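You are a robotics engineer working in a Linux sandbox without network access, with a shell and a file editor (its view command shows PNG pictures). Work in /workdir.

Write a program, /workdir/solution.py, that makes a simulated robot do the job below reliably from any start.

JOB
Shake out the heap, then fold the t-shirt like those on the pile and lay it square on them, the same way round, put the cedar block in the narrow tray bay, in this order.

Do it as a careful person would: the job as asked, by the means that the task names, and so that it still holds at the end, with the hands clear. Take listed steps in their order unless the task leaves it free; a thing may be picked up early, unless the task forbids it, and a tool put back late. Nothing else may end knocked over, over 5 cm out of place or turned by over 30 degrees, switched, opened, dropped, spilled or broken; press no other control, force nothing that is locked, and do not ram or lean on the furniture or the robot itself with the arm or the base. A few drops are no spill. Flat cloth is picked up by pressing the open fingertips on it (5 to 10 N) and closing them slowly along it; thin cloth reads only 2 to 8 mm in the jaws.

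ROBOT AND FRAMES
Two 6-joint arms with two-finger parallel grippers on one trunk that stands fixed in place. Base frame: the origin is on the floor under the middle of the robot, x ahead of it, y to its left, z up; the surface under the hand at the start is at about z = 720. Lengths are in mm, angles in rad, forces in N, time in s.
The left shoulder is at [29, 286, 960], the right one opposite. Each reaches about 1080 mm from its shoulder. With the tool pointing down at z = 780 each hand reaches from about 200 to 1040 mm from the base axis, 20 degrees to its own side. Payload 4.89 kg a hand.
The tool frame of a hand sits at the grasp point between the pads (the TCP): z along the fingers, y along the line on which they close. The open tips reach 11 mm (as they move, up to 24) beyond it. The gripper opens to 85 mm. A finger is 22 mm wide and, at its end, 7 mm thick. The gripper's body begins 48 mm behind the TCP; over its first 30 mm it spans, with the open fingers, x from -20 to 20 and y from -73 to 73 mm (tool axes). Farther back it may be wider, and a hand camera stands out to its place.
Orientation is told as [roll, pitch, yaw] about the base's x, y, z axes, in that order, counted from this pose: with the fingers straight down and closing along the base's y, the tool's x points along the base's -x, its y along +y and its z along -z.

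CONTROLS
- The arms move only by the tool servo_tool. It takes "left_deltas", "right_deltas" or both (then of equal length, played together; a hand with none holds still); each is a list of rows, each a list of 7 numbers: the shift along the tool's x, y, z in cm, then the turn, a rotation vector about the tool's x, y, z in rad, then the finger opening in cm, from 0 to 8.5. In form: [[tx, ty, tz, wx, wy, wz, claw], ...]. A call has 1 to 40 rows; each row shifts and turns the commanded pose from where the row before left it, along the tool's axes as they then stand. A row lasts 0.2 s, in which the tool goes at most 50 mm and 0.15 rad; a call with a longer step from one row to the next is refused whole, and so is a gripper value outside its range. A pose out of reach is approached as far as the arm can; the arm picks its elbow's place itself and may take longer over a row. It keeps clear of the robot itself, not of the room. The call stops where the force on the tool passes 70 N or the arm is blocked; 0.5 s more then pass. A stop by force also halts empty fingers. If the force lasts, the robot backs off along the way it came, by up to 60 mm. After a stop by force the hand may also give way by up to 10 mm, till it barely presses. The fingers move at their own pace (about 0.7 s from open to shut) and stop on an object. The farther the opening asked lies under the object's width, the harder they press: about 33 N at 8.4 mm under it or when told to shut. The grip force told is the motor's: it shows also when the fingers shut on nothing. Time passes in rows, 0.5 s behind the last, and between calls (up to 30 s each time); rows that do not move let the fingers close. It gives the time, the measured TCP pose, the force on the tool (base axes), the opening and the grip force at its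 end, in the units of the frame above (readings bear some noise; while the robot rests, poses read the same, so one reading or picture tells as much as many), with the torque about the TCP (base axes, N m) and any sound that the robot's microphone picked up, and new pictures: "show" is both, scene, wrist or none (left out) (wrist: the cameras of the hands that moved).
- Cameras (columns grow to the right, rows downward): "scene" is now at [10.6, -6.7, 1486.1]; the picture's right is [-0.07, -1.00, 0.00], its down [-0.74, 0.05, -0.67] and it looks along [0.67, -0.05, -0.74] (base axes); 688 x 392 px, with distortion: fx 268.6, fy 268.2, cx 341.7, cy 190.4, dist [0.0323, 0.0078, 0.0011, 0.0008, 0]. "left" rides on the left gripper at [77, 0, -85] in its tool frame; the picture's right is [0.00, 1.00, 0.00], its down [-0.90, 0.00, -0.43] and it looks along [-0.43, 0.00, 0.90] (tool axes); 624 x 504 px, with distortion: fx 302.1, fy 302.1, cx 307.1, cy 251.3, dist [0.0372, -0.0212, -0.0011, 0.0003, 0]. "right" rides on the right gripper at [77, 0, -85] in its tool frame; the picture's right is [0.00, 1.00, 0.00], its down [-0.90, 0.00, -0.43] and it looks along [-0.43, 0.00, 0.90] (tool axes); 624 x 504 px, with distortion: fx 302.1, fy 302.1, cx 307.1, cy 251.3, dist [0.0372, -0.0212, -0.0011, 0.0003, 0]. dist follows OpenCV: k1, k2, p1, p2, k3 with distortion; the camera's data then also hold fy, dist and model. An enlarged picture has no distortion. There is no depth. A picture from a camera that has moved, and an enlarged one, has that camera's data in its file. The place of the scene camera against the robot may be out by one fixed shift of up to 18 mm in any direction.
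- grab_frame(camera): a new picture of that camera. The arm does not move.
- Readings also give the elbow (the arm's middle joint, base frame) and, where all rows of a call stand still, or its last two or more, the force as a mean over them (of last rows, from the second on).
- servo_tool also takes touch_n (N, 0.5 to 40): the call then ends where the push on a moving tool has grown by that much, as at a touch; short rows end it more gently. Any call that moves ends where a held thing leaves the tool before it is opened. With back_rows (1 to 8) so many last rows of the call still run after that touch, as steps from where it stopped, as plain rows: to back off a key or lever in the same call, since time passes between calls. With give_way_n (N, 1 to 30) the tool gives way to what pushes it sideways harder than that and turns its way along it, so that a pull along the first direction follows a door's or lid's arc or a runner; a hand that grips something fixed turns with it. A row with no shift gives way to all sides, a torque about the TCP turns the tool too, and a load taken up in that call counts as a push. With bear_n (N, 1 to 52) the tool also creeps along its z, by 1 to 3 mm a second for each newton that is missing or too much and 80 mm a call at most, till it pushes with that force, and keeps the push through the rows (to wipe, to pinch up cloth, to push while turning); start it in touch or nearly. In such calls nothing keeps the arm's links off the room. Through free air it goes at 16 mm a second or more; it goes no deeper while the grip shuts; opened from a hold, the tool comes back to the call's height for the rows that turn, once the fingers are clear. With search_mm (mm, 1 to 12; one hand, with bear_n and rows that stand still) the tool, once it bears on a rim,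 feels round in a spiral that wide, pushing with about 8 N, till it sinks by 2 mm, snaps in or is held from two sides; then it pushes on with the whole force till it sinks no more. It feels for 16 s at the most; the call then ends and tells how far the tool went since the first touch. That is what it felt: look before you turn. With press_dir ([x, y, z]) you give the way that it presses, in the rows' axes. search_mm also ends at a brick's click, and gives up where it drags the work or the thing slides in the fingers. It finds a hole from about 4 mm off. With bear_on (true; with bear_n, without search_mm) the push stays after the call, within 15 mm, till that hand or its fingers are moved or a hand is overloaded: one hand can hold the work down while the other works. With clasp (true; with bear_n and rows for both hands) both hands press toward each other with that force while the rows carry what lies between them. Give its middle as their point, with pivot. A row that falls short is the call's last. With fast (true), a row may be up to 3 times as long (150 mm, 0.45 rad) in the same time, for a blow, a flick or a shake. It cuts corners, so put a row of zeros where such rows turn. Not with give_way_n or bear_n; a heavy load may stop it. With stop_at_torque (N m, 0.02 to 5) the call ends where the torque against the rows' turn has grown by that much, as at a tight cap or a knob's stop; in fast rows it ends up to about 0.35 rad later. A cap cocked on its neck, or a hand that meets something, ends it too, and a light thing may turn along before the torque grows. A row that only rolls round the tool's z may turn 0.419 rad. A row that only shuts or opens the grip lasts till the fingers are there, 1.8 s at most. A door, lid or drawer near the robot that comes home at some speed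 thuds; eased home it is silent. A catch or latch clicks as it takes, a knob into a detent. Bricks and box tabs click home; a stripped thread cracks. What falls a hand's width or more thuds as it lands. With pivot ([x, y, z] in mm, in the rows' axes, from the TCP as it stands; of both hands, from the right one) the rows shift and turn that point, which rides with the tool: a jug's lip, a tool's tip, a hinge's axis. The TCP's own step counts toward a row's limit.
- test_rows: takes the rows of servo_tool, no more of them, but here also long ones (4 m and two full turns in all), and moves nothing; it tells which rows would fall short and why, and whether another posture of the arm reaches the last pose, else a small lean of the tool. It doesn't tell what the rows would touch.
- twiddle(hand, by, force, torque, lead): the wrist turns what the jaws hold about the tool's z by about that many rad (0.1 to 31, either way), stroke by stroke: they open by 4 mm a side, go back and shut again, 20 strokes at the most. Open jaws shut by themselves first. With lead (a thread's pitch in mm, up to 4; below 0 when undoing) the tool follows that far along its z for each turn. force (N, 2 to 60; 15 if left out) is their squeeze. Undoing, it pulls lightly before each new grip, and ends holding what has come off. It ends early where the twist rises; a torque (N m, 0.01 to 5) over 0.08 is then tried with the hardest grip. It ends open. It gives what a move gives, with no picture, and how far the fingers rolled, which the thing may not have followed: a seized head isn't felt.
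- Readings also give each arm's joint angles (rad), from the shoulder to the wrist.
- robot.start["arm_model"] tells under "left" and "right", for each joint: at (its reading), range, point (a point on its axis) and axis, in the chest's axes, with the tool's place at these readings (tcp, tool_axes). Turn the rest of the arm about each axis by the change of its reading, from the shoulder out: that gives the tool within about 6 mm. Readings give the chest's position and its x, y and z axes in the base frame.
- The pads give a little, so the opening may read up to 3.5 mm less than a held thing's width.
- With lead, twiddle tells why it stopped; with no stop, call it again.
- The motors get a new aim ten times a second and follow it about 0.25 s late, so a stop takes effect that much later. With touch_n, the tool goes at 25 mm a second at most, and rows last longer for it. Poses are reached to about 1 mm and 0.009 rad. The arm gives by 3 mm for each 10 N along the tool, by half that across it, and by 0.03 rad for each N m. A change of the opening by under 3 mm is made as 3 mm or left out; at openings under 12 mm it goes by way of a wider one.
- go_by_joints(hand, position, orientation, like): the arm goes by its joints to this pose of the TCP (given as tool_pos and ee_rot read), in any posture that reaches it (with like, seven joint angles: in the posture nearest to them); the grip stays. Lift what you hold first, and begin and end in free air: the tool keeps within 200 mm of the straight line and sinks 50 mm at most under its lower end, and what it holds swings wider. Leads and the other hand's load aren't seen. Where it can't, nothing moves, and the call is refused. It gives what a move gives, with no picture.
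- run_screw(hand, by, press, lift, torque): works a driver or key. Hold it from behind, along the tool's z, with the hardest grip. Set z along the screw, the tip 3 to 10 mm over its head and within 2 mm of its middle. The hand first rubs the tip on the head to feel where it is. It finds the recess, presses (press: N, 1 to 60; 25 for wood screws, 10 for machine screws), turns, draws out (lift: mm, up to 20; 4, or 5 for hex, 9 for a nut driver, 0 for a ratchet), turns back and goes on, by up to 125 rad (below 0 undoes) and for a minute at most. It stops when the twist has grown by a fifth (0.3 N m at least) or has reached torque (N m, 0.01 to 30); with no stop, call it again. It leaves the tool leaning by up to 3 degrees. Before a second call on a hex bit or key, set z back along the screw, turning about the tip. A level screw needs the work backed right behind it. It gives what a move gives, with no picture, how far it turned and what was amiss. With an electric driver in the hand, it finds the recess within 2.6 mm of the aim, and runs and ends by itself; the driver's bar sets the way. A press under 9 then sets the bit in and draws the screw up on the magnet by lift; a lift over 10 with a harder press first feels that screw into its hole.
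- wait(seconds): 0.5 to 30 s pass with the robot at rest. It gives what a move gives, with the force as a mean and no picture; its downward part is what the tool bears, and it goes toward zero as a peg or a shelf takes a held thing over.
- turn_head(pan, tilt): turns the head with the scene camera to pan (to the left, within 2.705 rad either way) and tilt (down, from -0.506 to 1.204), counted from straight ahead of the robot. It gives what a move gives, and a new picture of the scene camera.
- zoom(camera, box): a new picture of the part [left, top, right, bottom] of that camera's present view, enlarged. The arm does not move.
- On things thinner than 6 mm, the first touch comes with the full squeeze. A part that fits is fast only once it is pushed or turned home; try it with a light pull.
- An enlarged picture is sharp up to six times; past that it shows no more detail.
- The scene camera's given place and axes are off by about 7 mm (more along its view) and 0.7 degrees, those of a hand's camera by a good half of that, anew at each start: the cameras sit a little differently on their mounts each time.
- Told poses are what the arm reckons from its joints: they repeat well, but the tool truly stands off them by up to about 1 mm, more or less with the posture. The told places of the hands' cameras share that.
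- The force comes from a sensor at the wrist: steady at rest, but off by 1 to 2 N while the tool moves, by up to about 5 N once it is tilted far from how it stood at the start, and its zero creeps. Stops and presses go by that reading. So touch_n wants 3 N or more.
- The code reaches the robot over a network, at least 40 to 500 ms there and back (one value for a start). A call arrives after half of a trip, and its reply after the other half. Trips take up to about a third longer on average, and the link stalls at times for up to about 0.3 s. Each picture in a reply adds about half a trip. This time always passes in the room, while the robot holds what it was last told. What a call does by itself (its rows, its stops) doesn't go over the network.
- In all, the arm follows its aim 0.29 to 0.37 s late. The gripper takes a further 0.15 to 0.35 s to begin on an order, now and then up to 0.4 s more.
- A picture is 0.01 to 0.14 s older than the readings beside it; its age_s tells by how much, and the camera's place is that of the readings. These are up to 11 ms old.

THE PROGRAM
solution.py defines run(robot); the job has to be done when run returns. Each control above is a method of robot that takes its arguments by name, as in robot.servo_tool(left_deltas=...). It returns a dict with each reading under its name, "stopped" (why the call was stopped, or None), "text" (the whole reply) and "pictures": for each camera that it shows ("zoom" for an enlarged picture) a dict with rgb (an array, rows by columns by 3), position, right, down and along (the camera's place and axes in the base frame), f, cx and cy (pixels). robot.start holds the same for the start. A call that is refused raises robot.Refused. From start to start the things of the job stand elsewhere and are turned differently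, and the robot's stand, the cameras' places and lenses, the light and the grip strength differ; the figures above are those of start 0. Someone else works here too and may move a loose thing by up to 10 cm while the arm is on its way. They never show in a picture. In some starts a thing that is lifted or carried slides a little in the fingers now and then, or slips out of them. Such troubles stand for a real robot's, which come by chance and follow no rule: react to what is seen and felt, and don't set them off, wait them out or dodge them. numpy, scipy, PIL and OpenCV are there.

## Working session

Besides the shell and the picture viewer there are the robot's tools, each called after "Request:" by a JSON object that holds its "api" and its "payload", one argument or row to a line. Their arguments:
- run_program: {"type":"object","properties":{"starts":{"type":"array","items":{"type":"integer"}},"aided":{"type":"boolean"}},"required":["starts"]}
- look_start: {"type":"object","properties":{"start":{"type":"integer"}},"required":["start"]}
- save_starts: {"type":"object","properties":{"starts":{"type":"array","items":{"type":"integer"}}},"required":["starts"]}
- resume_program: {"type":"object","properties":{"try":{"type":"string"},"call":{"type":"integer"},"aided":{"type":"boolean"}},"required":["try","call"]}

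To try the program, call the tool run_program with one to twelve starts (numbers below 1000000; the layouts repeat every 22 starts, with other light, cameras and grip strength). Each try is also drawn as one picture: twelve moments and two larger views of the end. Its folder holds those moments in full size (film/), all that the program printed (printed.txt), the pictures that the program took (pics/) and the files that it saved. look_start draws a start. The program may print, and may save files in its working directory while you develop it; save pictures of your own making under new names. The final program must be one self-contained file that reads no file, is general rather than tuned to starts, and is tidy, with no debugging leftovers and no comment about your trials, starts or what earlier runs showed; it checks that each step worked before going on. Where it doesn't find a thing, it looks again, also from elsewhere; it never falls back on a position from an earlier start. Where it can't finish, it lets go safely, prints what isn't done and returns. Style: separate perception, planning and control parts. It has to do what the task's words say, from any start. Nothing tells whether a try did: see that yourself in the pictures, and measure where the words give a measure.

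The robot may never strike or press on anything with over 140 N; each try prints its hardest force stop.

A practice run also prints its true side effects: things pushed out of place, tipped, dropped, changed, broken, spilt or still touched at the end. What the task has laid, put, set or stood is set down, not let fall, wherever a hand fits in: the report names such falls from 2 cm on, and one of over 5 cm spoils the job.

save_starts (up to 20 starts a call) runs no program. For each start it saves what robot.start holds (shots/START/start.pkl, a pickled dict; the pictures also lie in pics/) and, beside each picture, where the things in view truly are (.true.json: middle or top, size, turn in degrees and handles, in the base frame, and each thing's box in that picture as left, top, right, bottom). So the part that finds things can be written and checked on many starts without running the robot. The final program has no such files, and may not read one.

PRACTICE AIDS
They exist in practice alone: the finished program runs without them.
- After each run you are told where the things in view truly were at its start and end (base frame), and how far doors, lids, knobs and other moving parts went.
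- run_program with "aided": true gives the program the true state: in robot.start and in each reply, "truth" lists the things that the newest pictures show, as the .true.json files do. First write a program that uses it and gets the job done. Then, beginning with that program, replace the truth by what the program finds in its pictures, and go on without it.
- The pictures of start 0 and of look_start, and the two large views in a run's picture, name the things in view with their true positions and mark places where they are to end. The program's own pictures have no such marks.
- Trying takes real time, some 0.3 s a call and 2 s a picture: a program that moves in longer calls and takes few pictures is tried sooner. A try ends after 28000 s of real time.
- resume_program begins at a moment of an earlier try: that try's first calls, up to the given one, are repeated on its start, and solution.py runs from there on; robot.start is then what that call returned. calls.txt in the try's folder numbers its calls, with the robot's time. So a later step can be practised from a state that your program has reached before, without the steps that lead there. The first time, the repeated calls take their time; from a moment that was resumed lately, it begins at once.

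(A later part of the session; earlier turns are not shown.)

```bash
cd /workdir && sed -n 285,322p src/e_job.py; cat src/c_plan.py
```

```text
        self.arms.go(*(self.abreast(u, z, span) for u, z in ((430, 1095), (430, 1075), (70, TABLE_Z + 36))))
        self.release()

    def lay_by_hem(self):
        """Lays the shirt flat from its hem's corners, first changing hands if it would land print up."""
        arms = self.arms
        for changed in (False, True):
            span = self.hang(200, 1225, 380, 0.6)
            left, right = (arms.pose[hand].point + 20 * arms.pose[hand].axes[:, 2] for hand in HANDS)
            picture = self.eyes.close_up(self.eyes.scene(), (left + right) / 2 - (0, 0, 270), 260)
            if changed or abs(span - 320) > 45 or hangs_print_toward(picture, left, right):
                break
            self.change_hands(span)
        self.lay_toward_robot(span)
        self.hem_lays += 1

    def change_hands(self, span):
        """Sets the hem down pointing at the robot, and takes each corner with the other hand."""
        place, arms = self.place, self.arms
        middle, line = choose_changing_place(place.work, place.table, place.tray, span), place.ahead
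        arms.go(*plan_hand_change(dict(arms.pose), middle, line, span))
        self.release()
        cloth = place.look_at_cloth(middle + 110 * place.across)
        tips = [cloth.tip_near(xy, 110) for xy in self.released[::-1]]
        self.released = None
        if not all(tips):
            raise Trouble("the hem's corners were lost from sight")
        poses = {hand: pinch_pose(hand, tip + 18 * inward, place.across, angle_of(line))
                 for hand, (tip, inward, _) in zip(HANDS, tips)}
        if np.isinf(effort(poses)) or not arms.pinch(poses):
            raise Trouble("the hem's corners could not be taken")


class Folder:
    """Folds the flat shirt into a packet: both sides onto the back, then the hem up to the collar."""

    def __init__(self, arms, place):
        self.arms, self.place = arms, place
# ---------------------------------------------------------------- planning

SHOULDER = {hand: np.array([60.0, 420.0 * SIDE[hand], 960.0]) for hand in HANDS}
UPPER_ARM, FOREARM, WRIST_LINK, TOOL_LENGTH = 425.0, 392.0, 100.0, 242.0
EASY_STRETCH, FULL_STRETCH = 797.0, 810.0
REST = {hand: Pose(np.array([470.0, 310.0 * SIDE[hand], 1050.0]), opening=85.0) for hand in HANDS}
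PARKED = {"left": Pose(np.array([330.0, 600.0, 1050.0]), 0.5, opening=85.0), "right": REST["right"]}
TIP_REACH, PINCH_OPENING = 22.5, 36.0
FOLD_V, HEM_FOLD_V = 115.0, 105.0
SIDE_INSET, SIDE_SLACK, SIDE_LIFT, SIDE_LEAN, SIDE_OPENING, SIDE_Z = 12.0, 14.0, 0.75, 0.5, 36.0, 8.0
SIDE_HEM_U = 440.0
CROSS_INSET, CROSS_SHORT, CROSS_LIFT, CROSS_LEAN, CROSS_OPENING, CROSS_Z = 14.0, 50.0, 0.7, 0.5, 38.0, 18.0
CARRY_V, CARRY_INSET, CARRY_OPENING, CARRY_LEAN, CARRY_END, CARRY_Z, CARRY_LEAD = 78.0, 20.0, 56.0, 0.4, 16.0, 34.0, 35.0
TRAY_HOLD, TRAY_HOLD_Z, UPRIGHT_REACH = np.array([2 - TRAY_SIZE[0] / 2, 0.0]), TABLE_Z + 30, 893.0
BLOCK_HOLD_Z, BLOCK_LIFT = TABLE_Z + 20, 27.0


def distance_from(hand, xy):
    return np.linalg.norm(np.asarray(xy)[..., :2] - SHOULDER[hand][:2], axis=-1)


def bearing(hand, xy):
    return angle_of(np.asarray(xy)[:2] - SHOULDER[hand][:2])


def wrist_points(hand, point, lean):
    """The three wrist joints from the hand inward and the normal of the arm's plane; lean may be a stack."""
    tilt = np.linalg.norm(lean, axis=-1, keepdims=True)
    fingers = np.concatenate([lean * np.sinc(tilt / np.pi), -np.cos(tilt)], -1)
    centre = point - TOOL_LENGTH * fingers
    x, y, _ = np.moveaxis(centre - SHOULDER[hand], -1, 0)
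    swing = np.arctan2(y, x) + SIDE[hand] * np.arcsin(134 / np.maximum(np.hypot(x, y), 140))
    normal = np.stack([-np.sin(swing), np.cos(swing), 0 * swing], -1)
    link = np.cross(fingers, normal)
    inner = centre - WRIST_LINK * link / np.linalg.norm(link, axis=-1, keepdims=True)
    return centre, inner, inner + 127 * SIDE[hand] * normal, normal


def stretch(hand, point, lean):
    return np.linalg.norm(wrist_points(hand, point, lean)[2] - SHOULDER[hand], axis=-1)


def reaches(hand, pose, limit=FULL_STRETCH):
    return stretch(hand, pose.point, pose.lean) <= limit + 0.5


def leaned_to_reach(hand, pose, way=None, limit=EASY_STRETCH, most=1.45):
    """The pose with just as much more lean, outward or the given way, as the arm needs to get there."""
    if stretch(hand, pose.point, pose.lean) <= limit:
        return pose
    leans = pose.lean + np.arange(0, 1.5, 0.005)[:, None] * (heading(bearing(hand, pose.xy)) if way is None else way)
    leans = leans[np.linalg.norm(leans, axis=1) <= max(most, norm(pose.lean) + 1e-6)]
    return pose.but(lean=leans[np.argmin(np.maximum(stretch(hand, pose.point, leans), limit))])


def shelf_gap(hand, point, lean, mat):
    """The room between the wrist and the wall shelf."""
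    centre, inner, outer, _ = wrist_points(hand, point, lean)
    joints = np.stack([centre + (centre - point) / 8, centre, inner + 0.4 * (inner - centre), outer])
    before, below = SHELF_X - mat.local(joints[..., :2])[..., 0], SHELF_Z - joints[..., 2]
    return np.where(np.minimum(before, below) > 0, np.hypot(before, below), np.maximum(before, below)).min(axis=0) - 52


def ducked(hand, pose, mat, room=15.0):
    """The pose, leaned toward the wall by as much as keeps the wrist clear of the shelf."""
    if mat is None or shelf_gap(hand, pose.point, pose.lean, mat) >= room:
        return pose
    leans = pose.lean + np.arange(0, 1.2, 0.01)[:, None] * heading(mat.angle)
    return pose.but(lean=leans[np.argmax(np.minimum(shelf_gap(hand, pose.point, leans, mat), room))])


def wall_gap(hand, pose, mat):
    """The room between the arm and the wall at the table's right end."""
    centres, radii = arm_spheres(hand, pose)
    return float((mat.local(centres[:, :2])[:, 1] - radii).min() - TABLE_Y[0])


def arm_spheres(hand, pose):
    """Centres and radii of spheres that cover the arm."""
    centre, inner, outer, normal = wrist_points(hand, pose.point, pose.lean)
    ahead, up, inward = np.array([normal[1], -normal[0], 0]), np.array([0, 0, 1.0]), -SIDE[hand] * normal
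    span = min(norm(outer - SHOULDER[hand]), UPPER_ARM + FOREARM - 1)
    rise = np.arctan2(outer[2] - SHOULDER[hand][2], (outer - SHOULDER[hand]) @ ahead)
    rise += np.arccos(np.clip((UPPER_ARM ** 2 + span ** 2 - FOREARM ** 2) / (2 * UPPER_ARM * span), -1, 1))
    elbow = SHOULDER[hand] + UPPER_ARM * (np.cos(rise) * ahead + np.sin(rise) * up)
    axes, width = pose.axes, 12 + pose.opening / 2

    def tool(*offset):
        return pose.point + axes @ offset

    links = [(SHOULDER[hand] + 138 * inward, elbow + 138 * inward, 62), (elbow, outer, 52), (outer, inner, 52),
             (inner + 0.4 * (inner - centre), centre, 50), (tool(0, 0, -TOOL_LENGTH - 30), tool(0, 0, -90), 48),
             (tool(0, -width, -45), tool(0, width, -45), 30), (tool(77, 0, -85), tool(50, 0, -120), 32)]
    return np.vstack([np.linspace(a, b, 9) for a, b, _ in links]), np.repeat([radius for *_, radius in links], 9)


def clearance(poses):
    """The gap between the two arms."""
    (a, radii_a), (b, radii_b) = (arm_spheres(hand, leaned_to_reach(hand, poses[hand])) for hand in HANDS)
    return float((np.linalg.norm(a[:, None] - b, axis=2) - radii_a[:, None] - radii_b).min())


def way_clearance(now, legs):
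    least = np.inf
    for leg in legs:
        then = {**now, **leg}
        least = min(least, *(clearance({h: now[h].toward(then[h], k) for h in HANDS}) for k in np.linspace(0.1, 1, 10)))
        now = then
    return least


def free_route(now, goals, free_hands):
    """Legs that take the hands to their goals without the arms meeting; free hands may step aside."""
    rest = {hand: REST[hand].but(opening=now[hand].opening) for hand in free_hands}
    one_by_one = [{hand: pose} for hand, pose in goals.items()]
    routes = [[goals], [{**rest, **goals}], one_by_one, one_by_one[::-1]]
    routes += [[rest] + route for route in routes]
    gaps = []
    for route in routes:
        gaps.append(way_clearance(now, route))
        if gaps[-1] > 10:
            break
    if max(gaps) < -12:
        raise Trouble("the arms are in each other's way")
    return routes[int(np.argmax(gaps))]


def usable_yaw(hand, xy, yaw, near=None):
    """Of the two yaws that give this line of closing, the one in the wrist's range that is nearer to the wish."""
    straight = bearing(hand, xy)
    first = straight + wrap(yaw - straight, np.pi)
    choices = [y for y in (first, first - np.pi, first + np.pi) if abs(y - straight) < 2.55]
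    return min(choices, key=lambda y: abs(y - (straight if near is None else near)))


def pinch_pose(hand, xy, closing, near_yaw=None, opening=PINCH_OPENING, least_lean=0.0):
    """Open fingertips on the table round a point, closing along the given line or as near to it as reach allows."""
    wanted, outward = usable_yaw(hand, xy, angle_of(closing) + np.pi / 2, near_yaw), bearing(hand, xy)
    for share in np.linspace(0, 1, 7):
        yaw = wanted + share * wrap(outward - wanted, np.pi)
        way = heading(outward + wrap(yaw - outward, np.pi))
        pose = leaned_to_reach(hand, Pose(at_height(xy, TABLE_Z + TIP_REACH), yaw, least_lean * way, opening), way, 792, 0.6)
        if reaches(hand, pose, EASY_STRETCH) and (norm(pose.lean) < 0.46 or share == 1):
            tilt = norm(pose.lean)
            tips = at_height(xy + way * min(8.0, 50 * tilt), TABLE_Z + 11 * np.sin(tilt))
            return pose.but(point=tips - TIP_REACH * pose.axes[:, 2])
    return None


def effort(poses):
    """A price for holding these poses: long reaches and arms close together are dear, the impossible is infinite."""
    if any(pose is None for pose in poses.values()):
        return np.inf
    price = sum(max(distance_from(hand, pose.xy) - 700, 0) ** 2 / 100 for hand, pose in poses.items())
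    gap = clearance(poses) if len(poses) == 2 else np.inf
    return price + 10 * max(60 - gap, 0) if gap > 0 else np.inf


def survey_poses(centre):
    """Two poses that look down at a place from its left and from its right."""
    middle = centre * min(1.0, 760 / norm(centre))
    ahead = angle_of(centre - (-400, 0))
    return {hand: Pose(at_height(middle + 125 * SIDE[hand] * left_of(heading(ahead)), 1160), ahead - SIDE[hand] * np.pi / 2,
                       opening=85.0) for hand in HANDS}


def look_pose(hand, xy, height, yaw=None):
    """A pose that has the place in the middle of what the hand's camera sees past its fingers."""
    yaw = bearing(hand, xy) if yaw is None else yaw
    for slant in np.arange(0.0, 0.8, 0.05):
        back = heading(bearing(hand, xy)) * height * np.tan(slant) + heading(yaw) * (0.2 * height - 77)
        pose = Pose(at_height(xy - back, TABLE_Z + height - 85), yaw, heading(bearing(hand, xy)) * slant, 85.0)
        if reaches(hand, pose, EASY_STRETCH):
            return pose
    return None


def calibration_poses(centre):
    """Views of the mat from different sides and heights."""
    ahead = angle_of(centre - (-400, 0))
    frame = Frame(centre * min(1.0, 760 / norm(centre)), ahead)
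    views = [survey_poses(centre)]
    for x, y, z, turn in ((-110, 125, 960, 0.0), (0, 185, 1100, 1.3)):
        views.append({hand: Pose(at_height(frame.world((x, y * SIDE[hand])), z), ahead + turn * SIDE[hand], opening=85.0)
                      for hand in HANDS})
    return [{hand: pose for hand, pose in view.items() if distance_from(hand, pose.xy) < 930} for view in views]


def table_of(mat):
    return Box(mat.world((np.mean(TABLE_X), np.mean(TABLE_Y))), mat.angle, np.ptp(TABLE_X), np.ptp(TABLE_Y))


def choose_work_frame(mat, tray, block):
    """Where the shirt is to lie flat, hem toward the robot: on the table, clear of things, and in both arms' reach."""
    rim, table = outline_points(SHIRT, 25), table_of(mat)
    needs = {hand: np.array([(450, 158 * s, 860), (450, -158 * s, 880), (150, 225 * s, 880), (150, 0, 920),
                             (0, 156 * s, 990), (90, 250 * s, 930)]) for hand, s in (("left", -1), ("right", 1))}

    def price(frame):
        edge = frame.world(rim)
        total = 6 * max(table.distance(edge).max() + 45, 0) ** 2 + 6 * max(45 - tray.distance(edge).min(), 0) ** 2
        if block is not None:
            total += 4 * max(50 - block.distance(frame.world(np.vstack([rim, rim * 0.7 + (70, 0)]))).min(), 0) ** 2
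        for hand, need in needs.items():
            total += (np.maximum(distance_from(hand, frame.world(need[:, :2])) - need[:, 2], 0) ** 2).sum()
        return total + (40 * wrap(frame.angle - np.pi)) ** 2 + 0.005 * norm(frame.world((230, 0)) - mat.origin) ** 2

    frames = [Frame(mat.world((x, y)) - 230 * heading(angle), angle) for x in range(-60, 201, 15)
              for y in range(-160, 201, 15) for angle in np.pi + np.arange(-1.2, 1.21, 0.1)]
    return min(frames, key=price)


def choose_changing_place(work, table, tray, span):
    """Where the hem can lie pointing at the robot with both its corners in both hands' reach."""
    def price(middle):
        corners = middle + np.outer((-0.5, 0.5), span * heading(work.angle))
        total = sum((np.maximum(distance_from(hand, corners) - 800, 0) ** 2).sum() for hand in HANDS)
        total += 30 * max(table.distance(corners).max() + 40, 0) ** 2 + 30 * max(70 - tray.distance(corners).min(), 0) ** 2
        return total + 0.3 * norm(middle - work.world((265, 110))) ** 2

    return min((work.world((u, v)) for u in range(220, 341, 10) for v in range(-20, 181, 10)), key=price)


def chord_poses(now, middle, z, direction, span, lean=np.zeros(2), apart=0.0):
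    """Both hands round a middle, the left one in that direction, their yaws turned along with the line between them."""
    turn, poses = wrap(angle_of(direction) - angle_of(now["left"].xy - now["right"].xy)), {}
    for hand in HANDS:
        xy = middle + SIDE[hand] * direction * span / 2
        yaw = np.clip(now[hand].yaw + turn, bearing(hand, xy) - 2.7, bearing(hand, xy) + 2.7)
        poses[hand] = Pose(at_height(xy, z), yaw, lean - apart * SIDE[hand] * direction)
    return poses


def plan_hand_change(now, middle, line, span):
    """Legs that turn the hanging shirt and set its held edge down along this line, the arms clear of each other."""
    across, plans = left_of(line), []
    for aside, share in ((200, 1.0), (160, 1.0), (160, 0.7), (110, 0.7), (60, 0.6)):
        turned = heading(angle_of(across) - share * np.pi / 2)
        legs = [chord_poses(now, middle + aside * part * across, z, way, span, lean * across + 0.3 * line)
                for part, z, way, lean in ((1, 1200, turned, 0.0), (0.75, 960, line, 0.2), (0, TABLE_Z + 34, line, 0.5))]
        plans.append((min(way_clearance(now, legs), 18), legs))
    return max(plans, key=lambda plan: plan[0])[1]


def fold_arc(hand, start, end, lift, lean, count):
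    """Poses that carry the fingertips from a pinch over to an end point along half an ellipse, leaning as they go."""
    poses, tips = [], start.point + TIP_REACH * start.axes[:, 2]
    for turn in np.linspace(0, np.pi, count + 1)[1:]:
        point = tips + (end - tips) * (1 - np.cos(turn)) / 2 + (0, 0, lift * np.sin(turn))
        pose = leaned_to_reach(hand, Pose(point + (0, 0, TIP_REACH), start.yaw, start.lean + lean * turn / np.pi))
        poses.append(pose.but(point=point - TIP_REACH * pose.axes[:, 2]))
    return poses


def plan_side_fold(frame, side, sleeve, hem):
    """The pinches and the legs that turn one side of the shirt over, the hand at the hem leaning out of the way."""
    out, plans = side * left_of(heading(frame.angle)), []
    for near in HANDS:
        for away, over in ((0.0, 1), (0.15, 1), (0.3, 1), (0.3, 0.4), (0.45, 0.4), (0.45, 0)):
            spots = {near: hem, OTHER[near]: sleeve}
            poses = {hand: pinch_pose(hand, xy, out, None, SIDE_OPENING, away * (hand == near)) for hand, xy in spots.items()}
            if np.isinf(effort(poses)):
                continue
            arcs = {}
            for hand, xy in spots.items():
                radius = (xy - frame.origin) @ out - (HEM_FOLD_V if hand == near else FOLD_V)
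                end = at_height(xy - (2 * radius - SIDE_SLACK) * out, TABLE_Z + SIDE_Z)
                arcs[hand] = fold_arc(hand, poses[hand], end, SIDE_LIFT * radius, SIDE_LEAN * out * (1 if hand == near else over), 12)
            legs = [{hand: arcs[hand][k] for hand in HANDS} for k in range(12)]
            gap = min(map(clearance, legs[2::3]))
            if gap > -10 and all(reaches(hand, arcs[hand][-1]) for hand in HANDS):
                plans.append((effort(poses) + 400 * away + 100 * (1 - over) + 40 * max(15 - gap, 0), poses, legs))
    if not plans:
        raise Trouble("a side of the shirt is out of reach")
    return min(plans, key=lambda plan: plan[0])[1:]


def plan_lay(held, pile, length):
    """Legs that lift a packet by its fold, trail it over the pile's collar end and lay it down, and their price."""
    way, span = -heading(pile.angle), norm(held["left"].xy - held["right"].xy) + 3
    start, chord = (held["left"].xy + held["right"].xy) / 2, unit(held["left"].xy - held["right"].xy)
    top, plans = PILE_Z + length + 40, []
    for apart in (0.0, 0.15, 0.3):
        def over_pile(along, z, lean=0.0):
            return chord_poses(held, pile.origin + along * way, z, left_of(way), span, -lean * way, apart)

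        end = length / 2 - CARRY_END
        ends = (over_pile(end, PILE_Z + CARRY_Z, lean) for lean in np.linspace(CARRY_LEAN, 0, 5))
        down = next((poses for poses in ends if all(reaches(hand, poses[hand], EASY_STRETCH) for hand in HANDS)),
                    over_pile(end, PILE_Z + CARRY_Z))
        legs = [chord_poses(held, start - along * left_of(chord), z, chord, span, apart=apart * share)
                for along, z, share in ((45, TABLE_Z + 150, 0.5), (70, top, 1))]
        legs += [over_pile(-length / 2 - CARRY_LEAD, top), over_pile(-length / 2, PILE_Z + length), down]
        gap = way_clearance(held, legs)
        if gap > -5 and all(reaches(hand, leaned_to_reach(hand, leg[hand], most=1.0)) for leg in legs for hand in HANDS):
            plans.append((1000 * apart + 40 * max(12 - gap, 0), legs))
    return min(plans, key=lambda plan: plan[0]) if plans else (np.inf, None)


def packet_pinches(packet):
    """Both hands on the packet's fold."""
    return {hand: pinch_pose(hand, packet.world((CARRY_INSET - packet.length / 2, CARRY_V * SIDE[hand])), heading(packet.angle),
                             packet.angle - SIDE[hand] * np.pi / 2, CARRY_OPENING) for hand in HANDS}


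def tray_hold(tray, twist):
    """The right hand on the outer wall of the tray's narrow bay."""
    return Pose(at_height(tray.world(TRAY_HOLD), TRAY_HOLD_Z), tray.angle + twist)


class TrayTrip:
    """Plans how the tray slides and turns to a place where both hands can lay the packet on its pile."""
    STEP, TURN, START = 15.0, 0.14, (30, 16, 4)

    def __init__(self, mat, tray, pile, packet, block):
        self.mat, self.table, self.tray, self.pile, self.packet = mat, table_of(mat), tray, pile, packet
        self.things = np.vstack([outline_points(box.corners(), 20) for box in (packet, block) if box] + [packet.origin])
        self.angles = tray.angle + self.TURN * (np.arange(61) - self.START[0])
        self.spots = tray.origin + self.STEP * (np.moveaxis(np.indices((33, 50)), 0, -1) - self.START[1:]) @ mat.axes
        self.wall_side = min(mat.local(tray.world(TRAY_HOLD))[1] - 10, TABLE_Y[0] + 215)

    def room(self, spots, angle):
        """For the tray at these spots: its gap to the things on the table, and how far inside the edge its middle is."""
        shape = replace(self.tray, origin=np.zeros(2), angle=angle)
        return shape.distance(self.things - spots[..., None, :]).min(axis=-1), -self.table.distance(spots)

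    def is_free(self, spots, angle, twist):
        """Whether the tray has room at these spots and the hand can hold it there."""
        at, (gap, footing) = Frame(np.zeros(2), angle), self.room(spots, angle)
        offset = spots + at.world(TRAY_HOLD) - SHOULDER["right"][:2]
        far, roll = np.linalg.norm(offset, axis=-1), angle + twist - np.arctan2(offset[..., 1], offset[..., 0])
        to_wall = self.mat.local(spots[..., None, :] + at.world(Box(np.zeros(2), 0, *TRAY_SIZE).corners()))[..., 1].min(axis=-1)
        return ((gap > 12) & (footing > 80) & (far > 330) & (far < UPRIGHT_REACH + 5) & (np.abs(roll) < 2.7)
                & (to_wall > TABLE_Y[0] + 15) & (self.mat.local(spots + at.world(TRAY_HOLD))[..., 1] > self.wall_side))

    def prices(self, angle):
        """How badly the tray stands for the lay at each spot."""
        at, (gap, footing) = Frame(np.zeros(2), angle), self.room(self.spots, angle)
        turn, middle = wrap(angle - self.packet.angle - np.pi), self.tray.local(self.pile.origin)
        price = np.maximum(170 - footing, 0) ** 2 / 8 + 300 * turn ** 2
        for hand in HANDS:
            for along, easy in ((-110, 780), (160, 860)):
                far = distance_from(hand, self.spots + at.world(middle + (along, -CARRY_V * SIDE[hand])))
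                price += np.maximum(far - easy, 0) ** 2 / 12
        return np.where((gap > 28) & (footing > 95) & (-0.9 < turn < 1.2), price, np.inf)

    def steps_from_start(self, twist):
        """For each turn and spot, the number of steps that take the tray there."""
        free = np.array([self.is_free(self.spots, angle, twist) for angle in self.angles])
        steps = np.full(free.shape, np.inf)
        steps[self.START] = 0
        for _ in range(80):
            steps = np.minimum(steps, np.where(free, minimum_filter(steps, 3, mode="nearest") + 1, np.inf))
        return steps

    def station(self, cell):
        return replace(self.tray, origin=self.spots[cell[1:]], angle=self.angles[cell[0]])

    def route(self, steps, cell, twist):
        """The few stations, joined by straight moves, that lead from the start to this cell."""
        cells = [cell]
        while steps[cells[-1]] > 0:
            near = [tuple(np.clip(np.add(cells[-1], k) - 1, 0, np.subtract(steps.shape, 1))) for k in np.ndindex(3, 3, 3)]
            cells.append(min(near, key=lambda c: steps[c] + norm(np.subtract(c, self.START)) / 200))
        way, stations = [self.station(c) for c in cells], [self.tray]
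        way.pop()
        while way:
            straight = (k for k, goal in enumerate(way)
                        if all(self.is_free(at.origin, at.angle, twist) for at in between(stations[-1], goal)))
            k = next(straight, len(way) - 1)
            stations, way = stations + [way[k]], way[:k]
        return stations

    def plan(self):
        """The tray's stations, and the twist of the hand against the tray."""
        held, prices, choices = packet_pinches(self.packet), np.array([self.prices(angle) for angle in self.angles]), []
        if np.isinf(effort(held)):
            raise Trouble("the folded shirt is out of reach")
        middle = np.pi / 2 + np.pi * np.round((bearing("right", self.tray.origin) - self.tray.angle - np.pi / 2) / np.pi)
        for twist in middle + np.array([-np.pi, 0, np.pi]):
            steps = self.steps_from_start(twist)
            totals = prices + 4 * steps
            for k in np.argsort(totals, axis=None)[:90:6]:
                cell = np.unravel_index(k, totals.shape)
                if np.isfinite(totals[cell]):
                    pile = self.pile.carried(self.tray, self.station(cell))
                    choices.append((totals[cell] + plan_lay(held, pile, self.packet.length)[0], steps, cell, twist))
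        price, *best = min(choices, key=lambda choice: choice[0], default=(np.inf,))
        if np.isinf(price):
            raise Trouble("the tray cannot be brought into both hands' reach")
        return self.route(*best), best[2]


def block_hold(hand, block, near_yaw):
    """A hand round the block's ends."""
    return Pose(at_height(block.origin, BLOCK_HOLD_Z), usable_yaw(hand, block.origin, block.angle + np.pi / 2, near_yaw), opening=85.0)


def bay_of(tray):
    return Box(tray.world((-BAY_OFFSET, 0)), tray.angle + np.pi / 2, TRAY_SIZE[1] - 15, BAY_WIDTH)


def place_in_bay(tray):
    """The spot nearest to the bay's middle where the right hand can set the block down."""
    spots = [bay_of(tray).world((along, 0)) for along in (0, 20, -20, 40, -40, 55, -55)]
    return min(spots, key=lambda xy: max(distance_from("right", xy), UPRIGHT_REACH - 10))
```

```bash
cd /workdir && cat src/b_see.py
```

```text
# ---------------------------------------------------------------- perception

FINGER_SHADES = [np.array([(0, 400), (160, 303), (212, 303), (212, 375), (165, 504), (0, 504)]),
                 np.array([(624, 400), (464, 303), (402, 303), (402, 375), (450, 504), (624, 504)])]


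def project(picture, points):
    """Pixels of points in the base frame."""
    offset = points - np.asarray(picture["position"], float)
    depth = np.maximum(offset @ np.asarray(picture["along"], float), 1e-3)
    x, y = offset @ np.asarray(picture["right"], float) / depth, offset @ np.asarray(picture["down"], float) / depth
    if picture.get("dist") is not None:
        k1, k2, p1, p2, k3 = picture["dist"]
        r2 = np.minimum(x * x + y * y, 3.0)
        k = 1 + r2 * (k1 + r2 * (k2 + r2 * k3))
        x, y = x * k + 2 * p1 * x * y + p2 * (r2 + 2 * x * x), y * k + p1 * (r2 + 2 * y * y) + 2 * p2 * x * y
    return np.stack([picture["cx"] + picture["f"] * x, picture["cy"] + picture.get("fy", picture["f"]) * y], -1)


def sample(picture, points):
    """Colours at a grid of points, and which of them the picture shows; open fingers hide a part of a hand's."""
    pixels = np.clip(project(picture, points), -1e4, 1e4).astype(np.float32)
    free = np.ones(picture["rgb"].shape[:2], np.uint8)
    if picture.get("hand"):
        cv2.fillPoly(free, FINGER_SHADES, 0)
    colours = cv2.remap(np.ascontiguousarray(picture["rgb"]), pixels, None, cv2.INTER_LINEAR, None, cv2.BORDER_REPLICATE)
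    return colours, cv2.remap(free, pixels, None, cv2.INTER_NEAREST) > 0


def tints(colours):
    """Red against green and blue against green, both free of brightness."""
    red, green, blue = np.moveaxis(cv2.GaussianBlur(colours.astype(np.float32), (0, 0), 0.8), -1, 0)
    return (red - green) / (red + green + 12), (blue - green) / (blue + green + 12)


def is_cloth(colours):
    """Pink, which pales where the picture is overexposed."""
    red, blue = tints(colours)
    return ((red > 0.115) & (blue > -0.04)) | ((colours[..., 0] > 242) & (red > 0.035) & (blue > 0.02) & (red + blue > 0.08))


def is_ink(colours, cloth):
    """The dark parts of the print, told from the brightness of the cloth in this mask."""
    red = cv2.GaussianBlur(colours[..., 0], (0, 0), 0.8)
    return red < 0.58 * np.median(red[cloth])


def is_mat(colours):
    red, blue = tints(colours)
    return (red < -0.07) & (blue < -0.02)


def is_wood(colours):
    red, blue = tints(colours)
    return (red > 0.13) & (blue < -0.085)


class TopView:
    """Pictures laid onto a square of the table: columns run along x, rows along y."""

    def __init__(self, pictures, centre, reach, cell=2.0):
        self.pictures, self.cell = pictures, cell
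        self.corner = np.asarray(centre, float) - reach
        steps = np.arange(0, 2 * reach, cell)
        self.grid = self.corner + np.stack(np.meshgrid(steps, steps), -1)

    def layer(self, picture, z):
        return sample(picture, np.dstack([self.grid, np.full(self.grid.shape[:2], z)]))

    def footprint(self, test, heights):
        """Where all pictures that show a spot agree on the colour at all these heights, and what is shown at all."""
        agreed, shown = np.ones(self.grid.shape[:2], bool), np.zeros(self.grid.shape[:2], bool)
        for picture in self.pictures:
            for z in heights:
                colours, free = self.layer(picture, z)
                agreed &= test(colours) | ~free
                shown |= free
        return agreed & shown, shown

    def blobs(self, mask, least_area):
        """The connected parts of a mask, largest first."""
        count, labels, stats, _ = cv2.connectedComponentsWithStats(mask.astype(np.uint8))
        areas = stats[:, cv2.CC_STAT_AREA] * self.cell ** 2
        return [labels == k for k in sorted(range(1, count), key=lambda k: -areas[k]) if areas[k] >= least_area]

    def read(self, image, points):
        cells = (np.asarray(points, float) - self.corner) / self.cell
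        return map_coordinates(image, [cells[..., 1], cells[..., 0]], order=1, mode="nearest")


def is_cut_off(mask, shown):
    border = np.pad(~shown[1:-1, 1:-1], 1, constant_values=True)
    return bool((cv2.dilate(mask.astype(np.uint8), np.ones((5, 5))) & border).sum() > 10)


def solid_area(mask, cell):
    """The area of a mask without its thin lines."""
    return float(cv2.morphologyEx(mask.astype(np.uint8), cv2.MORPH_OPEN, np.ones((4, 4))).sum()) * cell ** 2


def find_mat(view):
    """The rectangle of the mat, however it is turned."""
    points = np.zeros((0, 2))
    for part in view.blobs(view.footprint(is_mat, [TABLE_Z])[0], 1500):
        box = box_around(np.vstack([points, view.grid[part]]))
        if max(box.length, box.width) < MAT_SIZE[0] + 25 and min(box.length, box.width) < MAT_SIZE[1] + 25:
            points = np.vstack([points, view.grid[part]])
    mat = box_around(points) if len(points) else None
    return mat if mat and min(mat.length, mat.width) > MAT_SIZE[1] - 35 else None


def camera_axes(picture):
    return np.array([picture[name] for name in ("right", "down", "along")], float)


def remounted(picture, error):
    """The picture with its camera shifted and turned by a mount error, told in the camera's own axes."""
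    axes = camera_axes(picture)
    right, down, along = Rotation.from_rotvec(error[3:]).as_matrix().T @ axes
    return dict(picture, position=np.asarray(picture["position"], float) + error[:3] @ axes,
                right=right, down=down, along=along)


def calibrate_on_mat(pictures, mat):
    """The mount errors of the hands' cameras that make all their pictures agree on the mat, and that mat."""
    sightings = []
    for picture in pictures:
        view = TopView([picture], mat.origin, 340, 1.5)
        colours, free = view.layer(picture, TABLE_Z)
        green = is_mat(colours).astype(np.uint8)
        hidden = cv2.dilate((~free | is_cloth(colours) | is_wood(colours)).astype(np.uint8), np.ones((17, 17)))
        edge = (green > cv2.erode(green, np.ones((3, 3)))) & (hidden == 0) & (np.abs(mat.distance(view.grid)) < 20)
        points = view.grid[edge][::4]
        rays = (np.c_[points, np.full(len(points), TABLE_Z)] - picture["position"]) @ camera_axes(picture).T
        sightings.append((picture, rays))
    spread = np.tile([4.0, 4.0, 4.0, 0.007, 0.007, 0.007], 2)

    def build(x):
        errors = dict(zip(HANDS, (x[:12] * spread).reshape(2, 6)))
        return errors, Box(mat.origin + x[12:14], mat.angle + x[14] / 200, mat.length + x[15], mat.width + x[16])

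    def misses(x):
        errors, box = build(x)
        result = [x[:12], x[12:] / 20]
        for picture, rays in sightings:
            true = remounted(picture, errors[picture["hand"]])
            ways = rays @ camera_axes(true)
            hits = true["position"] + ways * ((TABLE_Z - true["position"][2]) / ways[:, 2:])
            off = box.distance(hits[:, :2])
            result.append(0.3 * off / (1 + (off / 3) ** 2) ** 0.25)
        return np.concatenate(result)

    return build(least_squares(misses, np.zeros(17), max_nfev=40).x)


def find_heap_and_pile(view, mat):
    """Rough places of the two patches of cloth near the mat; the heap is the nearer one."""
    parts = view.blobs(binary_fill_holes(view.footprint(is_cloth, [TABLE_Z + 40])[0]), 5000)
    places = sorted((view.grid[part].mean(axis=0) for part in parts), key=lambda p: norm(p - mat.origin))
    places = [p for p in places if norm(p - mat.origin) < 700]
    return places[:2] if len(places) > 1 else None


def find_pile(view, near, top_z=PILE_Z):
    """The pile's top shirt, directed from its print to its collar."""
    cloth, shown = view.footprint(is_cloth, [top_z - 8])
    closed = cv2.morphologyEx(cloth.astype(np.uint8), cv2.MORPH_CLOSE, np.ones((int(16 / view.cell),) * 2))
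    parts = view.blobs(binary_fill_holes(closed), 25000)
    if not parts:
        return None
    part = min(parts, key=lambda p: norm(view.grid[p].mean(axis=0) - near))
    pile = box_around(view.grid[part])
    printed = (pile.distance(view.grid) < -22) & is_ink(view.layer(view.pictures[0], top_z)[0], part)
    if is_cut_off(part, shown) or printed.sum() * view.cell ** 2 < 400:
        return None
    return pile.facing(angle_of(pile.origin - view.grid[printed].mean(axis=0)))


def find_tray(view, pile):
    """The tray under the pile, directed away from its narrow bay, from the bright lines of rim and divider."""
    colours, _ = view.layer(view.pictures[0], TRAY_RIM_Z)
    light = cv2.GaussianBlur(np.log(colours.min(axis=2).astype(np.float32) + 10), (0, 0), 0.8 / view.cell)
    ridge = np.minimum(cv2.morphologyEx(light, cv2.MORPH_TOPHAT, np.ones((int(9 / view.cell),) * 2)), 0.15)
    ridge = cv2.GaussianBlur(ridge, (0, 0), 1.2 / view.cell)
    ridge[is_cloth(colours)] = 0
    x, y = TRAY_SIZE[0] / 2 - 2, TRAY_SIZE[1] / 2 - 2
    divider = np.linspace((BAY_WIDTH / 2 + 2 - BAY_OFFSET, -y), (BAY_WIDTH / 2 + 2 - BAY_OFFSET, y), 40)
    lines = np.vstack([outline_points(rectangle((-x, x), (-y, y)), 6), divider])

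    def dimness(place):
        return -view.read(ridge, Frame(place[:2], place[2] / 150).world(lines)).mean()

    guesses = [np.r_[pile.world((-end * along, across)), 150 * (pile.angle + turn + (end < 0) * np.pi)]
               for end in (1, -1) for along in range(4, 50, 3) for across in range(-18, 19, 3)
               for turn in np.arange(-0.08, 0.081, 0.02)]
    start = min(guesses, key=dimness)
    best = minimize(dimness, start, method="Nelder-Mead", options={"initial_simplex": start + 2 * np.eye(4, 3)})
    return Box(best.x[:2], wrap(best.x[2] / 150), *TRAY_SIZE) if best.fun < -0.035 else None


def find_block(view, within, foot_z=TABLE_Z):
    """The block's footprint, with its length along its direction."""
    wood, shown = view.footprint(is_wood, [foot_z + 2, foot_z + BLOCK_SIZE[2] - 2])
    for part in view.blobs(wood & (within.distance(view.grid) < 0), 700):
        block = box_around(view.grid[part])
        block = block if block.length > block.width else block.facing(block.angle + np.pi / 2)
        if abs(block.length - BLOCK_SIZE[0]) < 18 and abs(block.width - BLOCK_SIZE[1]) < 15 and not is_cut_off(part, shown):
            return block
    return None


class Cloth:
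    """The loose shirt as seen from above."""

    def __init__(self, view, mask, cut_off):
        self.view, self.mask, self.cut_off = view, mask, cut_off
        self.points = view.grid[mask]
        self.centre, self.area = self.points.mean(axis=0), len(self.points) * view.cell ** 2
        contour = max(cv2.findContours(mask.astype(np.uint8), cv2.RETR_EXTERNAL, cv2.CHAIN_APPROX_NONE)[0], key=len)
        self.outline = outline_points(view.corner + contour[:, 0] * view.cell, 3.0)
        outside, inside = (cv2.distanceTransform(m.astype(np.uint8), cv2.DIST_L2, 5) for m in (~mask, mask))
        self.gaps = (outside - inside) * view.cell

    def gap(self, points):
        """How far points lie off the cloth; below zero on it."""
        return self.view.read(self.gaps, points)

    def shows_print(self):
        ink = self.view.footprint(lambda colours: is_ink(colours, self.mask), [TABLE_Z + 5])[0]
        return solid_area(ink & (self.gaps < -40), self.view.cell) > 500

    def tips(self, radius=45.0):
        """Corners that stick out: (place, direction into the cloth, share of a disc there that is cloth)."""
        size = 2 * int(radius / self.view.cell) + 1
        disc = cv2.getStructuringElement(cv2.MORPH_ELLIPSE, (size, size)).astype(np.float32)
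        shares = self.view.read(cv2.filter2D(self.mask.astype(np.float32), -1, disc / disc.sum()), self.outline)
        lowest = np.min([np.roll(shares, k) for k in range(-10, 11)], axis=0)
        found = []
        for k in np.flatnonzero((shares <= lowest) & (shares < 0.42)):
            tip = self.outline[k]
            near = self.points[np.linalg.norm(self.points - tip, axis=1) < radius]
            found.append((tip, unit(near.mean(axis=0) - tip), float(shares[k])))
        return found

    def tip_near(self, place, within):
        tips = [tip for tip in self.tips() if norm(tip[0] - place) < within]
        return min(tips, key=lambda tip: norm(tip[0] - place)) if tips else None

    def edge_along(self, start, direction, span=330.0):
        """Where the cloth ends on the way from a point on it in this direction."""
        way = start + np.arange(0, span)[:, None] * direction
        on = np.flatnonzero(self.gap(way) < 0)
        return way[on[-1]] if len(on) else start


def measure_flat(cloth, frame):
    """The shirt's frame as its sides and hem give it, and the worst flaw in the outline of its body."""
    def edges(stations, way):
        return frame.local([cloth.edge_along(frame.world(at), heading(frame.angle + way)) for at in stations])

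    along, across = np.arange(230.0, 431, 20), np.arange(-120.0, 121, 20)
    for _ in range(2):
        left, right = (edges([(u, 0) for u in along], way)[:, 1] for way in (np.pi / 2, -np.pi / 2))
        hem, top = (edges([(230, v) for v in across], way)[:, 0] for way in (0, np.pi))
        slope, offset = np.polyfit(along, (left + right) / 2, 1)
        frame = Frame(frame.world((np.median(hem) - HEM_U, offset)), frame.angle + slope)
    shoulders = np.interp(np.abs(across), HALF_SHIRT[:3, 1], HALF_SHIRT[:3, 0])
    return frame, float(np.abs(np.r_[left - right - 2 * BODY_V, hem - HEM_U, top - shoulders]).max())


def measure_folded(cloth, angle):
    """The rectangle of folded cloth without what sticks out of it, directed near the angle."""
    box = box_around(cloth.points).facing(angle)
    for _ in range(2):
        along, across = np.linspace(-0.4, 0.4, 17) * box.length, np.linspace(-0.35, 0.35, 9) * box.width
        left, right, front, back = (box.local([cloth.edge_along(box.world(at), heading(box.angle + way)) for at in stations])
                                    for stations, way in ((np.outer(along, (1, 0)), np.pi / 2), (np.outer(along, (1, 0)), -np.pi / 2),
                                                          (np.outer(across, (0, 1)), 0), (np.outer(across, (0, 1)), np.pi)))
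        slope, offset, *_ = theilslopes((left + right)[:, 1] / 2, along)
        ends = np.percentile(front[:, 0], 80), np.median(back[:, 0])
        box = Box(box.world((np.mean(ends), offset)), box.angle + slope, ends[0] - ends[1], float(np.median((left - right)[:, 1])))
    return box


def worst_bulge(cloth, box):
    """The point of the outline that sticks out most over the long sides of a box, and by how much."""
    over = np.abs(box.local(cloth.outline)[:, 1]) - box.width / 2
    return cloth.outline[np.argmax(over)], float(over.max())


def measure_stack(view, pile):
    """For the top shirt: how far it hangs over the pile's edges, sticks out of its own, and has its print out of place."""
    frame = Box(pile.origin, pile.angle, *PILE_SIZE)
    cloth = is_cloth(view.layer(view.pictures[0], PILE_Z + 12)[0]) & (frame.distance(view.grid) < 90)
    parts = view.blobs(cv2.morphologyEx(binary_fill_holes(cloth).astype(np.uint8), cv2.MORPH_OPEN, np.ones((9, 9))), 25000)
    if not parts:
        return np.inf, np.inf, np.inf
    top = Cloth(view, parts[0], False)
    overhang = float((np.abs(frame.local(top.outline)) - np.divide(PILE_SIZE, 2)).max())
    sticking_out = worst_bulge(top, measure_folded(top, pile.angle))[1]
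    ink = is_ink(view.layer(view.pictures[0], PILE_Z + 26)[0], top.mask) & (frame.distance(view.grid) < -15)
    marks = view.blobs(cv2.morphologyEx(ink.astype(np.uint8), cv2.MORPH_OPEN, np.ones((9, 9))), 500)
    print_off = np.abs(frame.local(view.grid[marks[0]].mean(axis=0)) - PRINT_PLACE).max() if marks else np.inf
    return overhang, sticking_out, float(print_off)


def find_cloth(view, table, tray):
    plain, shown = view.footprint(is_cloth, [TABLE_Z + 3])
    plain &= (table.distance(view.grid) < 60) & (tray.distance(view.grid) > 4)
    closed = cv2.morphologyEx(plain.astype(np.uint8), cv2.MORPH_CLOSE, np.ones((4, 4)), borderValue=0)
    parts = view.blobs(binary_fill_holes(np.roll(closed, (-1, -1), (0, 1))), 6000)
    return Cloth(view, parts[0], is_cut_off(parts[0], shown)) if parts else None


def hangs_print_toward(picture, left, right):
    """Whether the shirt that hangs by its hem between these two points shows its print to this camera."""
    across, drop = np.meshgrid(np.arange(-100, 100, 2.0), np.arange(170, 360, 2.0))
    points = (left + right) / 2 + across[..., None] * unit(left - right) - drop[..., None] * np.array([0, 0, 1])
    colours = sample(picture, points)[0]
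    cloth = binary_fill_holes(is_cloth(colours))
    return cloth.any() and solid_area(cloth & is_ink(colours, cloth), 2.0) > 500


@dataclass(frozen=True)
class Lie:
    """How the shirt lies: flat in this frame, but for the part beyond a crease, which is turned over."""
    frame: Frame
    crease: Frame = None
    misfit: float = 0.0

    def beyond(self, points):
        return self.crease.local(points)[..., 0] if self.crease else np.full(np.shape(points)[:-1], -1.0)

    def place(self, points):
        """Where points of the flat shirt lie."""
        points = np.asarray(points, float)
        if self.crease:
            points = points - 2 * np.maximum(self.beyond(points), 0)[..., None] * heading(self.crease.angle)
        return self.frame.world(points)

    def layers(self):
        """The outlines of the flat part and of the turned one."""
        beyond, result = self.beyond(SHIRT), []
        for sign in (-1, 1):
            kept = []
            for k in range(len(SHIRT)):
                if sign * beyond[k] * sign * beyond[k - 1] < 0:
                    kept.append(SHIRT[k - 1] + (SHIRT[k] - SHIRT[k - 1]) * beyond[k - 1] / (beyond[k - 1] - beyond[k]))
                if sign * beyond[k] >= 0:
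                    kept.append(SHIRT[k])
            result.append(self.place(kept) if len(kept) > 2 else None)
        return result

    def open_corner(self, cloth, point, released):
        """The tip of the cloth that is this corner of the shirt, unless the other layer hides it."""
        place, beyond = self.place(point), float(self.beyond(point))
        if not self.crease:
            return cloth.tip_near(place, 100)
        ends = [xy for xy in released if norm(xy - place) < 130]
        if ends and abs(beyond) < 85:
            return cloth.tip_near(ends[0], 65)
        return None if self.is_doubled(point) else cloth.tip_near(place, 65)

    def is_doubled(self, point, margin=22.0):
        """Whether the other layer lies over, under or close to this point of the shirt."""
        other = self.layers()[int(self.beyond(point) < 0)]
        return other is not None and cv2.pointPolygonTest(other.astype(np.float32), tuple(self.place(point)), True) > -margin

    def open_shoulder(self, cloth, side):
        """Told like a tip: the outermost place on the shoulder seam of that side where the cloth lies by itself."""
        for v in range(250, 90, -10):
            seam = np.array([np.interp(v, HALF_SHIRT[:4, 1], HALF_SHIRT[:4, 0]), side * v])
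            inward = np.array([0.86, -0.51 * side])
            inside, edge = self.place([seam + 50 * inward, seam])
            if not self.is_doubled(seam + 15 * inward, 30.0) and norm(edge - inside) > 49:
                seen = cloth.edge_along(inside, unit(edge - inside), 110)
                return (seen, unit(inside - edge), 0.5) if norm(seen - edge) < 35 else None
        return None


class ShirtFit:
    """Fits the shirt's pattern, flat or with one crease, to the outline of the cloth."""
    CELL = 4.0

    def __init__(self, cloth):
        self.cloth = cloth
        self.corner = cloth.centre - 460
        steps = np.arange(0, 920, self.CELL)
        gaps = cloth.gap(self.corner + np.stack(np.meshgrid(steps, steps), -1))
        self.price = (np.sign(gaps) * np.minimum(1 + np.abs(gaps) / 25, 3)).astype(np.float32)
        self.all_missed = -float(self.price[gaps < 0].sum())

    def misfit(self, lie):
        """The area where pattern and cloth differ, counted more the deeper it is, as a share of the cloth's."""
        drawn = np.zeros(self.price.shape, np.uint8)
        for layer in lie.layers():
            if layer is not None:
                cv2.fillPoly(drawn, [np.round((layer - self.corner) / self.CELL * 16).astype(np.int32)], 255, cv2.LINE_AA, 4)
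        return (float((self.price * drawn).sum()) / 255 + self.all_missed) * self.CELL ** 2 / self.cloth.area

    def refined(self, lie):
        middle = np.array([220.0, 0.0])

        def build(x):
            angle = lie.frame.angle + x[2] / 200
            frame = Frame(lie.frame.world(middle) + x[:2] - Frame(np.zeros(2), angle).world(middle), angle)
            crease = lie.crease and Frame(lie.crease.world((x[3], 0)), lie.crease.angle + x[4] / 200)
            return Lie(frame, crease)

        count = 5 if lie.crease else 3
        best = minimize(lambda x: self.misfit(build(x)), np.zeros(count), method="Nelder-Mead",
                        options={"initial_simplex": 14 * np.eye(count + 1, count), "xatol": 0.7, "fatol": 1e-3})
        return replace(build(best.x), misfit=best.fun)

    def centred(self, lie):
        middle = np.mean(np.vstack([outline_points(x, 20) for x in lie.layers() if x is not None]), axis=0)
        return replace(lie, frame=Frame(lie.frame.origin + self.cloth.outline.mean(axis=0) - middle, lie.frame.angle))

    def flat(self):
        guesses = [self.centred(Lie(Frame(np.zeros(2), a))) for a in np.arange(0, 2 * np.pi, np.pi / 18)]
        return min(map(self.refined, sorted(guesses, key=self.misfit)[:3]), key=lambda lie: lie.misfit)

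    def creased(self, held):
        """The best lie with a crease between the two places where the hands let go."""
        rim, span, guesses = outline_points(SHIRT, 18), norm(held[1] - held[0]), []
        middle = (held[0] + held[1]) / 2
        toward = np.sign(left_of(held[1] - held[0]) @ (self.cloth.centre - middle))
        for a in rim:
            for b in rim[np.abs(np.linalg.norm(rim - a, axis=1) - min(span + 15, 530)) < 34]:
                angle = angle_of(held[1] - held[0]) - angle_of(b - a)
                crease = Frame((a + b) / 2, angle_of(-toward * left_of(b - a)))
                if crease.local((230.0, 0.0))[0] < 25:
                    guesses.append(Lie(Frame(middle - Frame(np.zeros(2), angle).world((a + b) / 2), angle), crease))
        best = []
        for guess in sorted(guesses, key=self.misfit):
            if len(best) < 6 and all(abs(wrap(guess.frame.angle - b.frame.angle)) > 0.3 for b in best):
                best.append(guess)
        return min(map(self.refined, best), key=lambda lie: lie.misfit) if best else None
```

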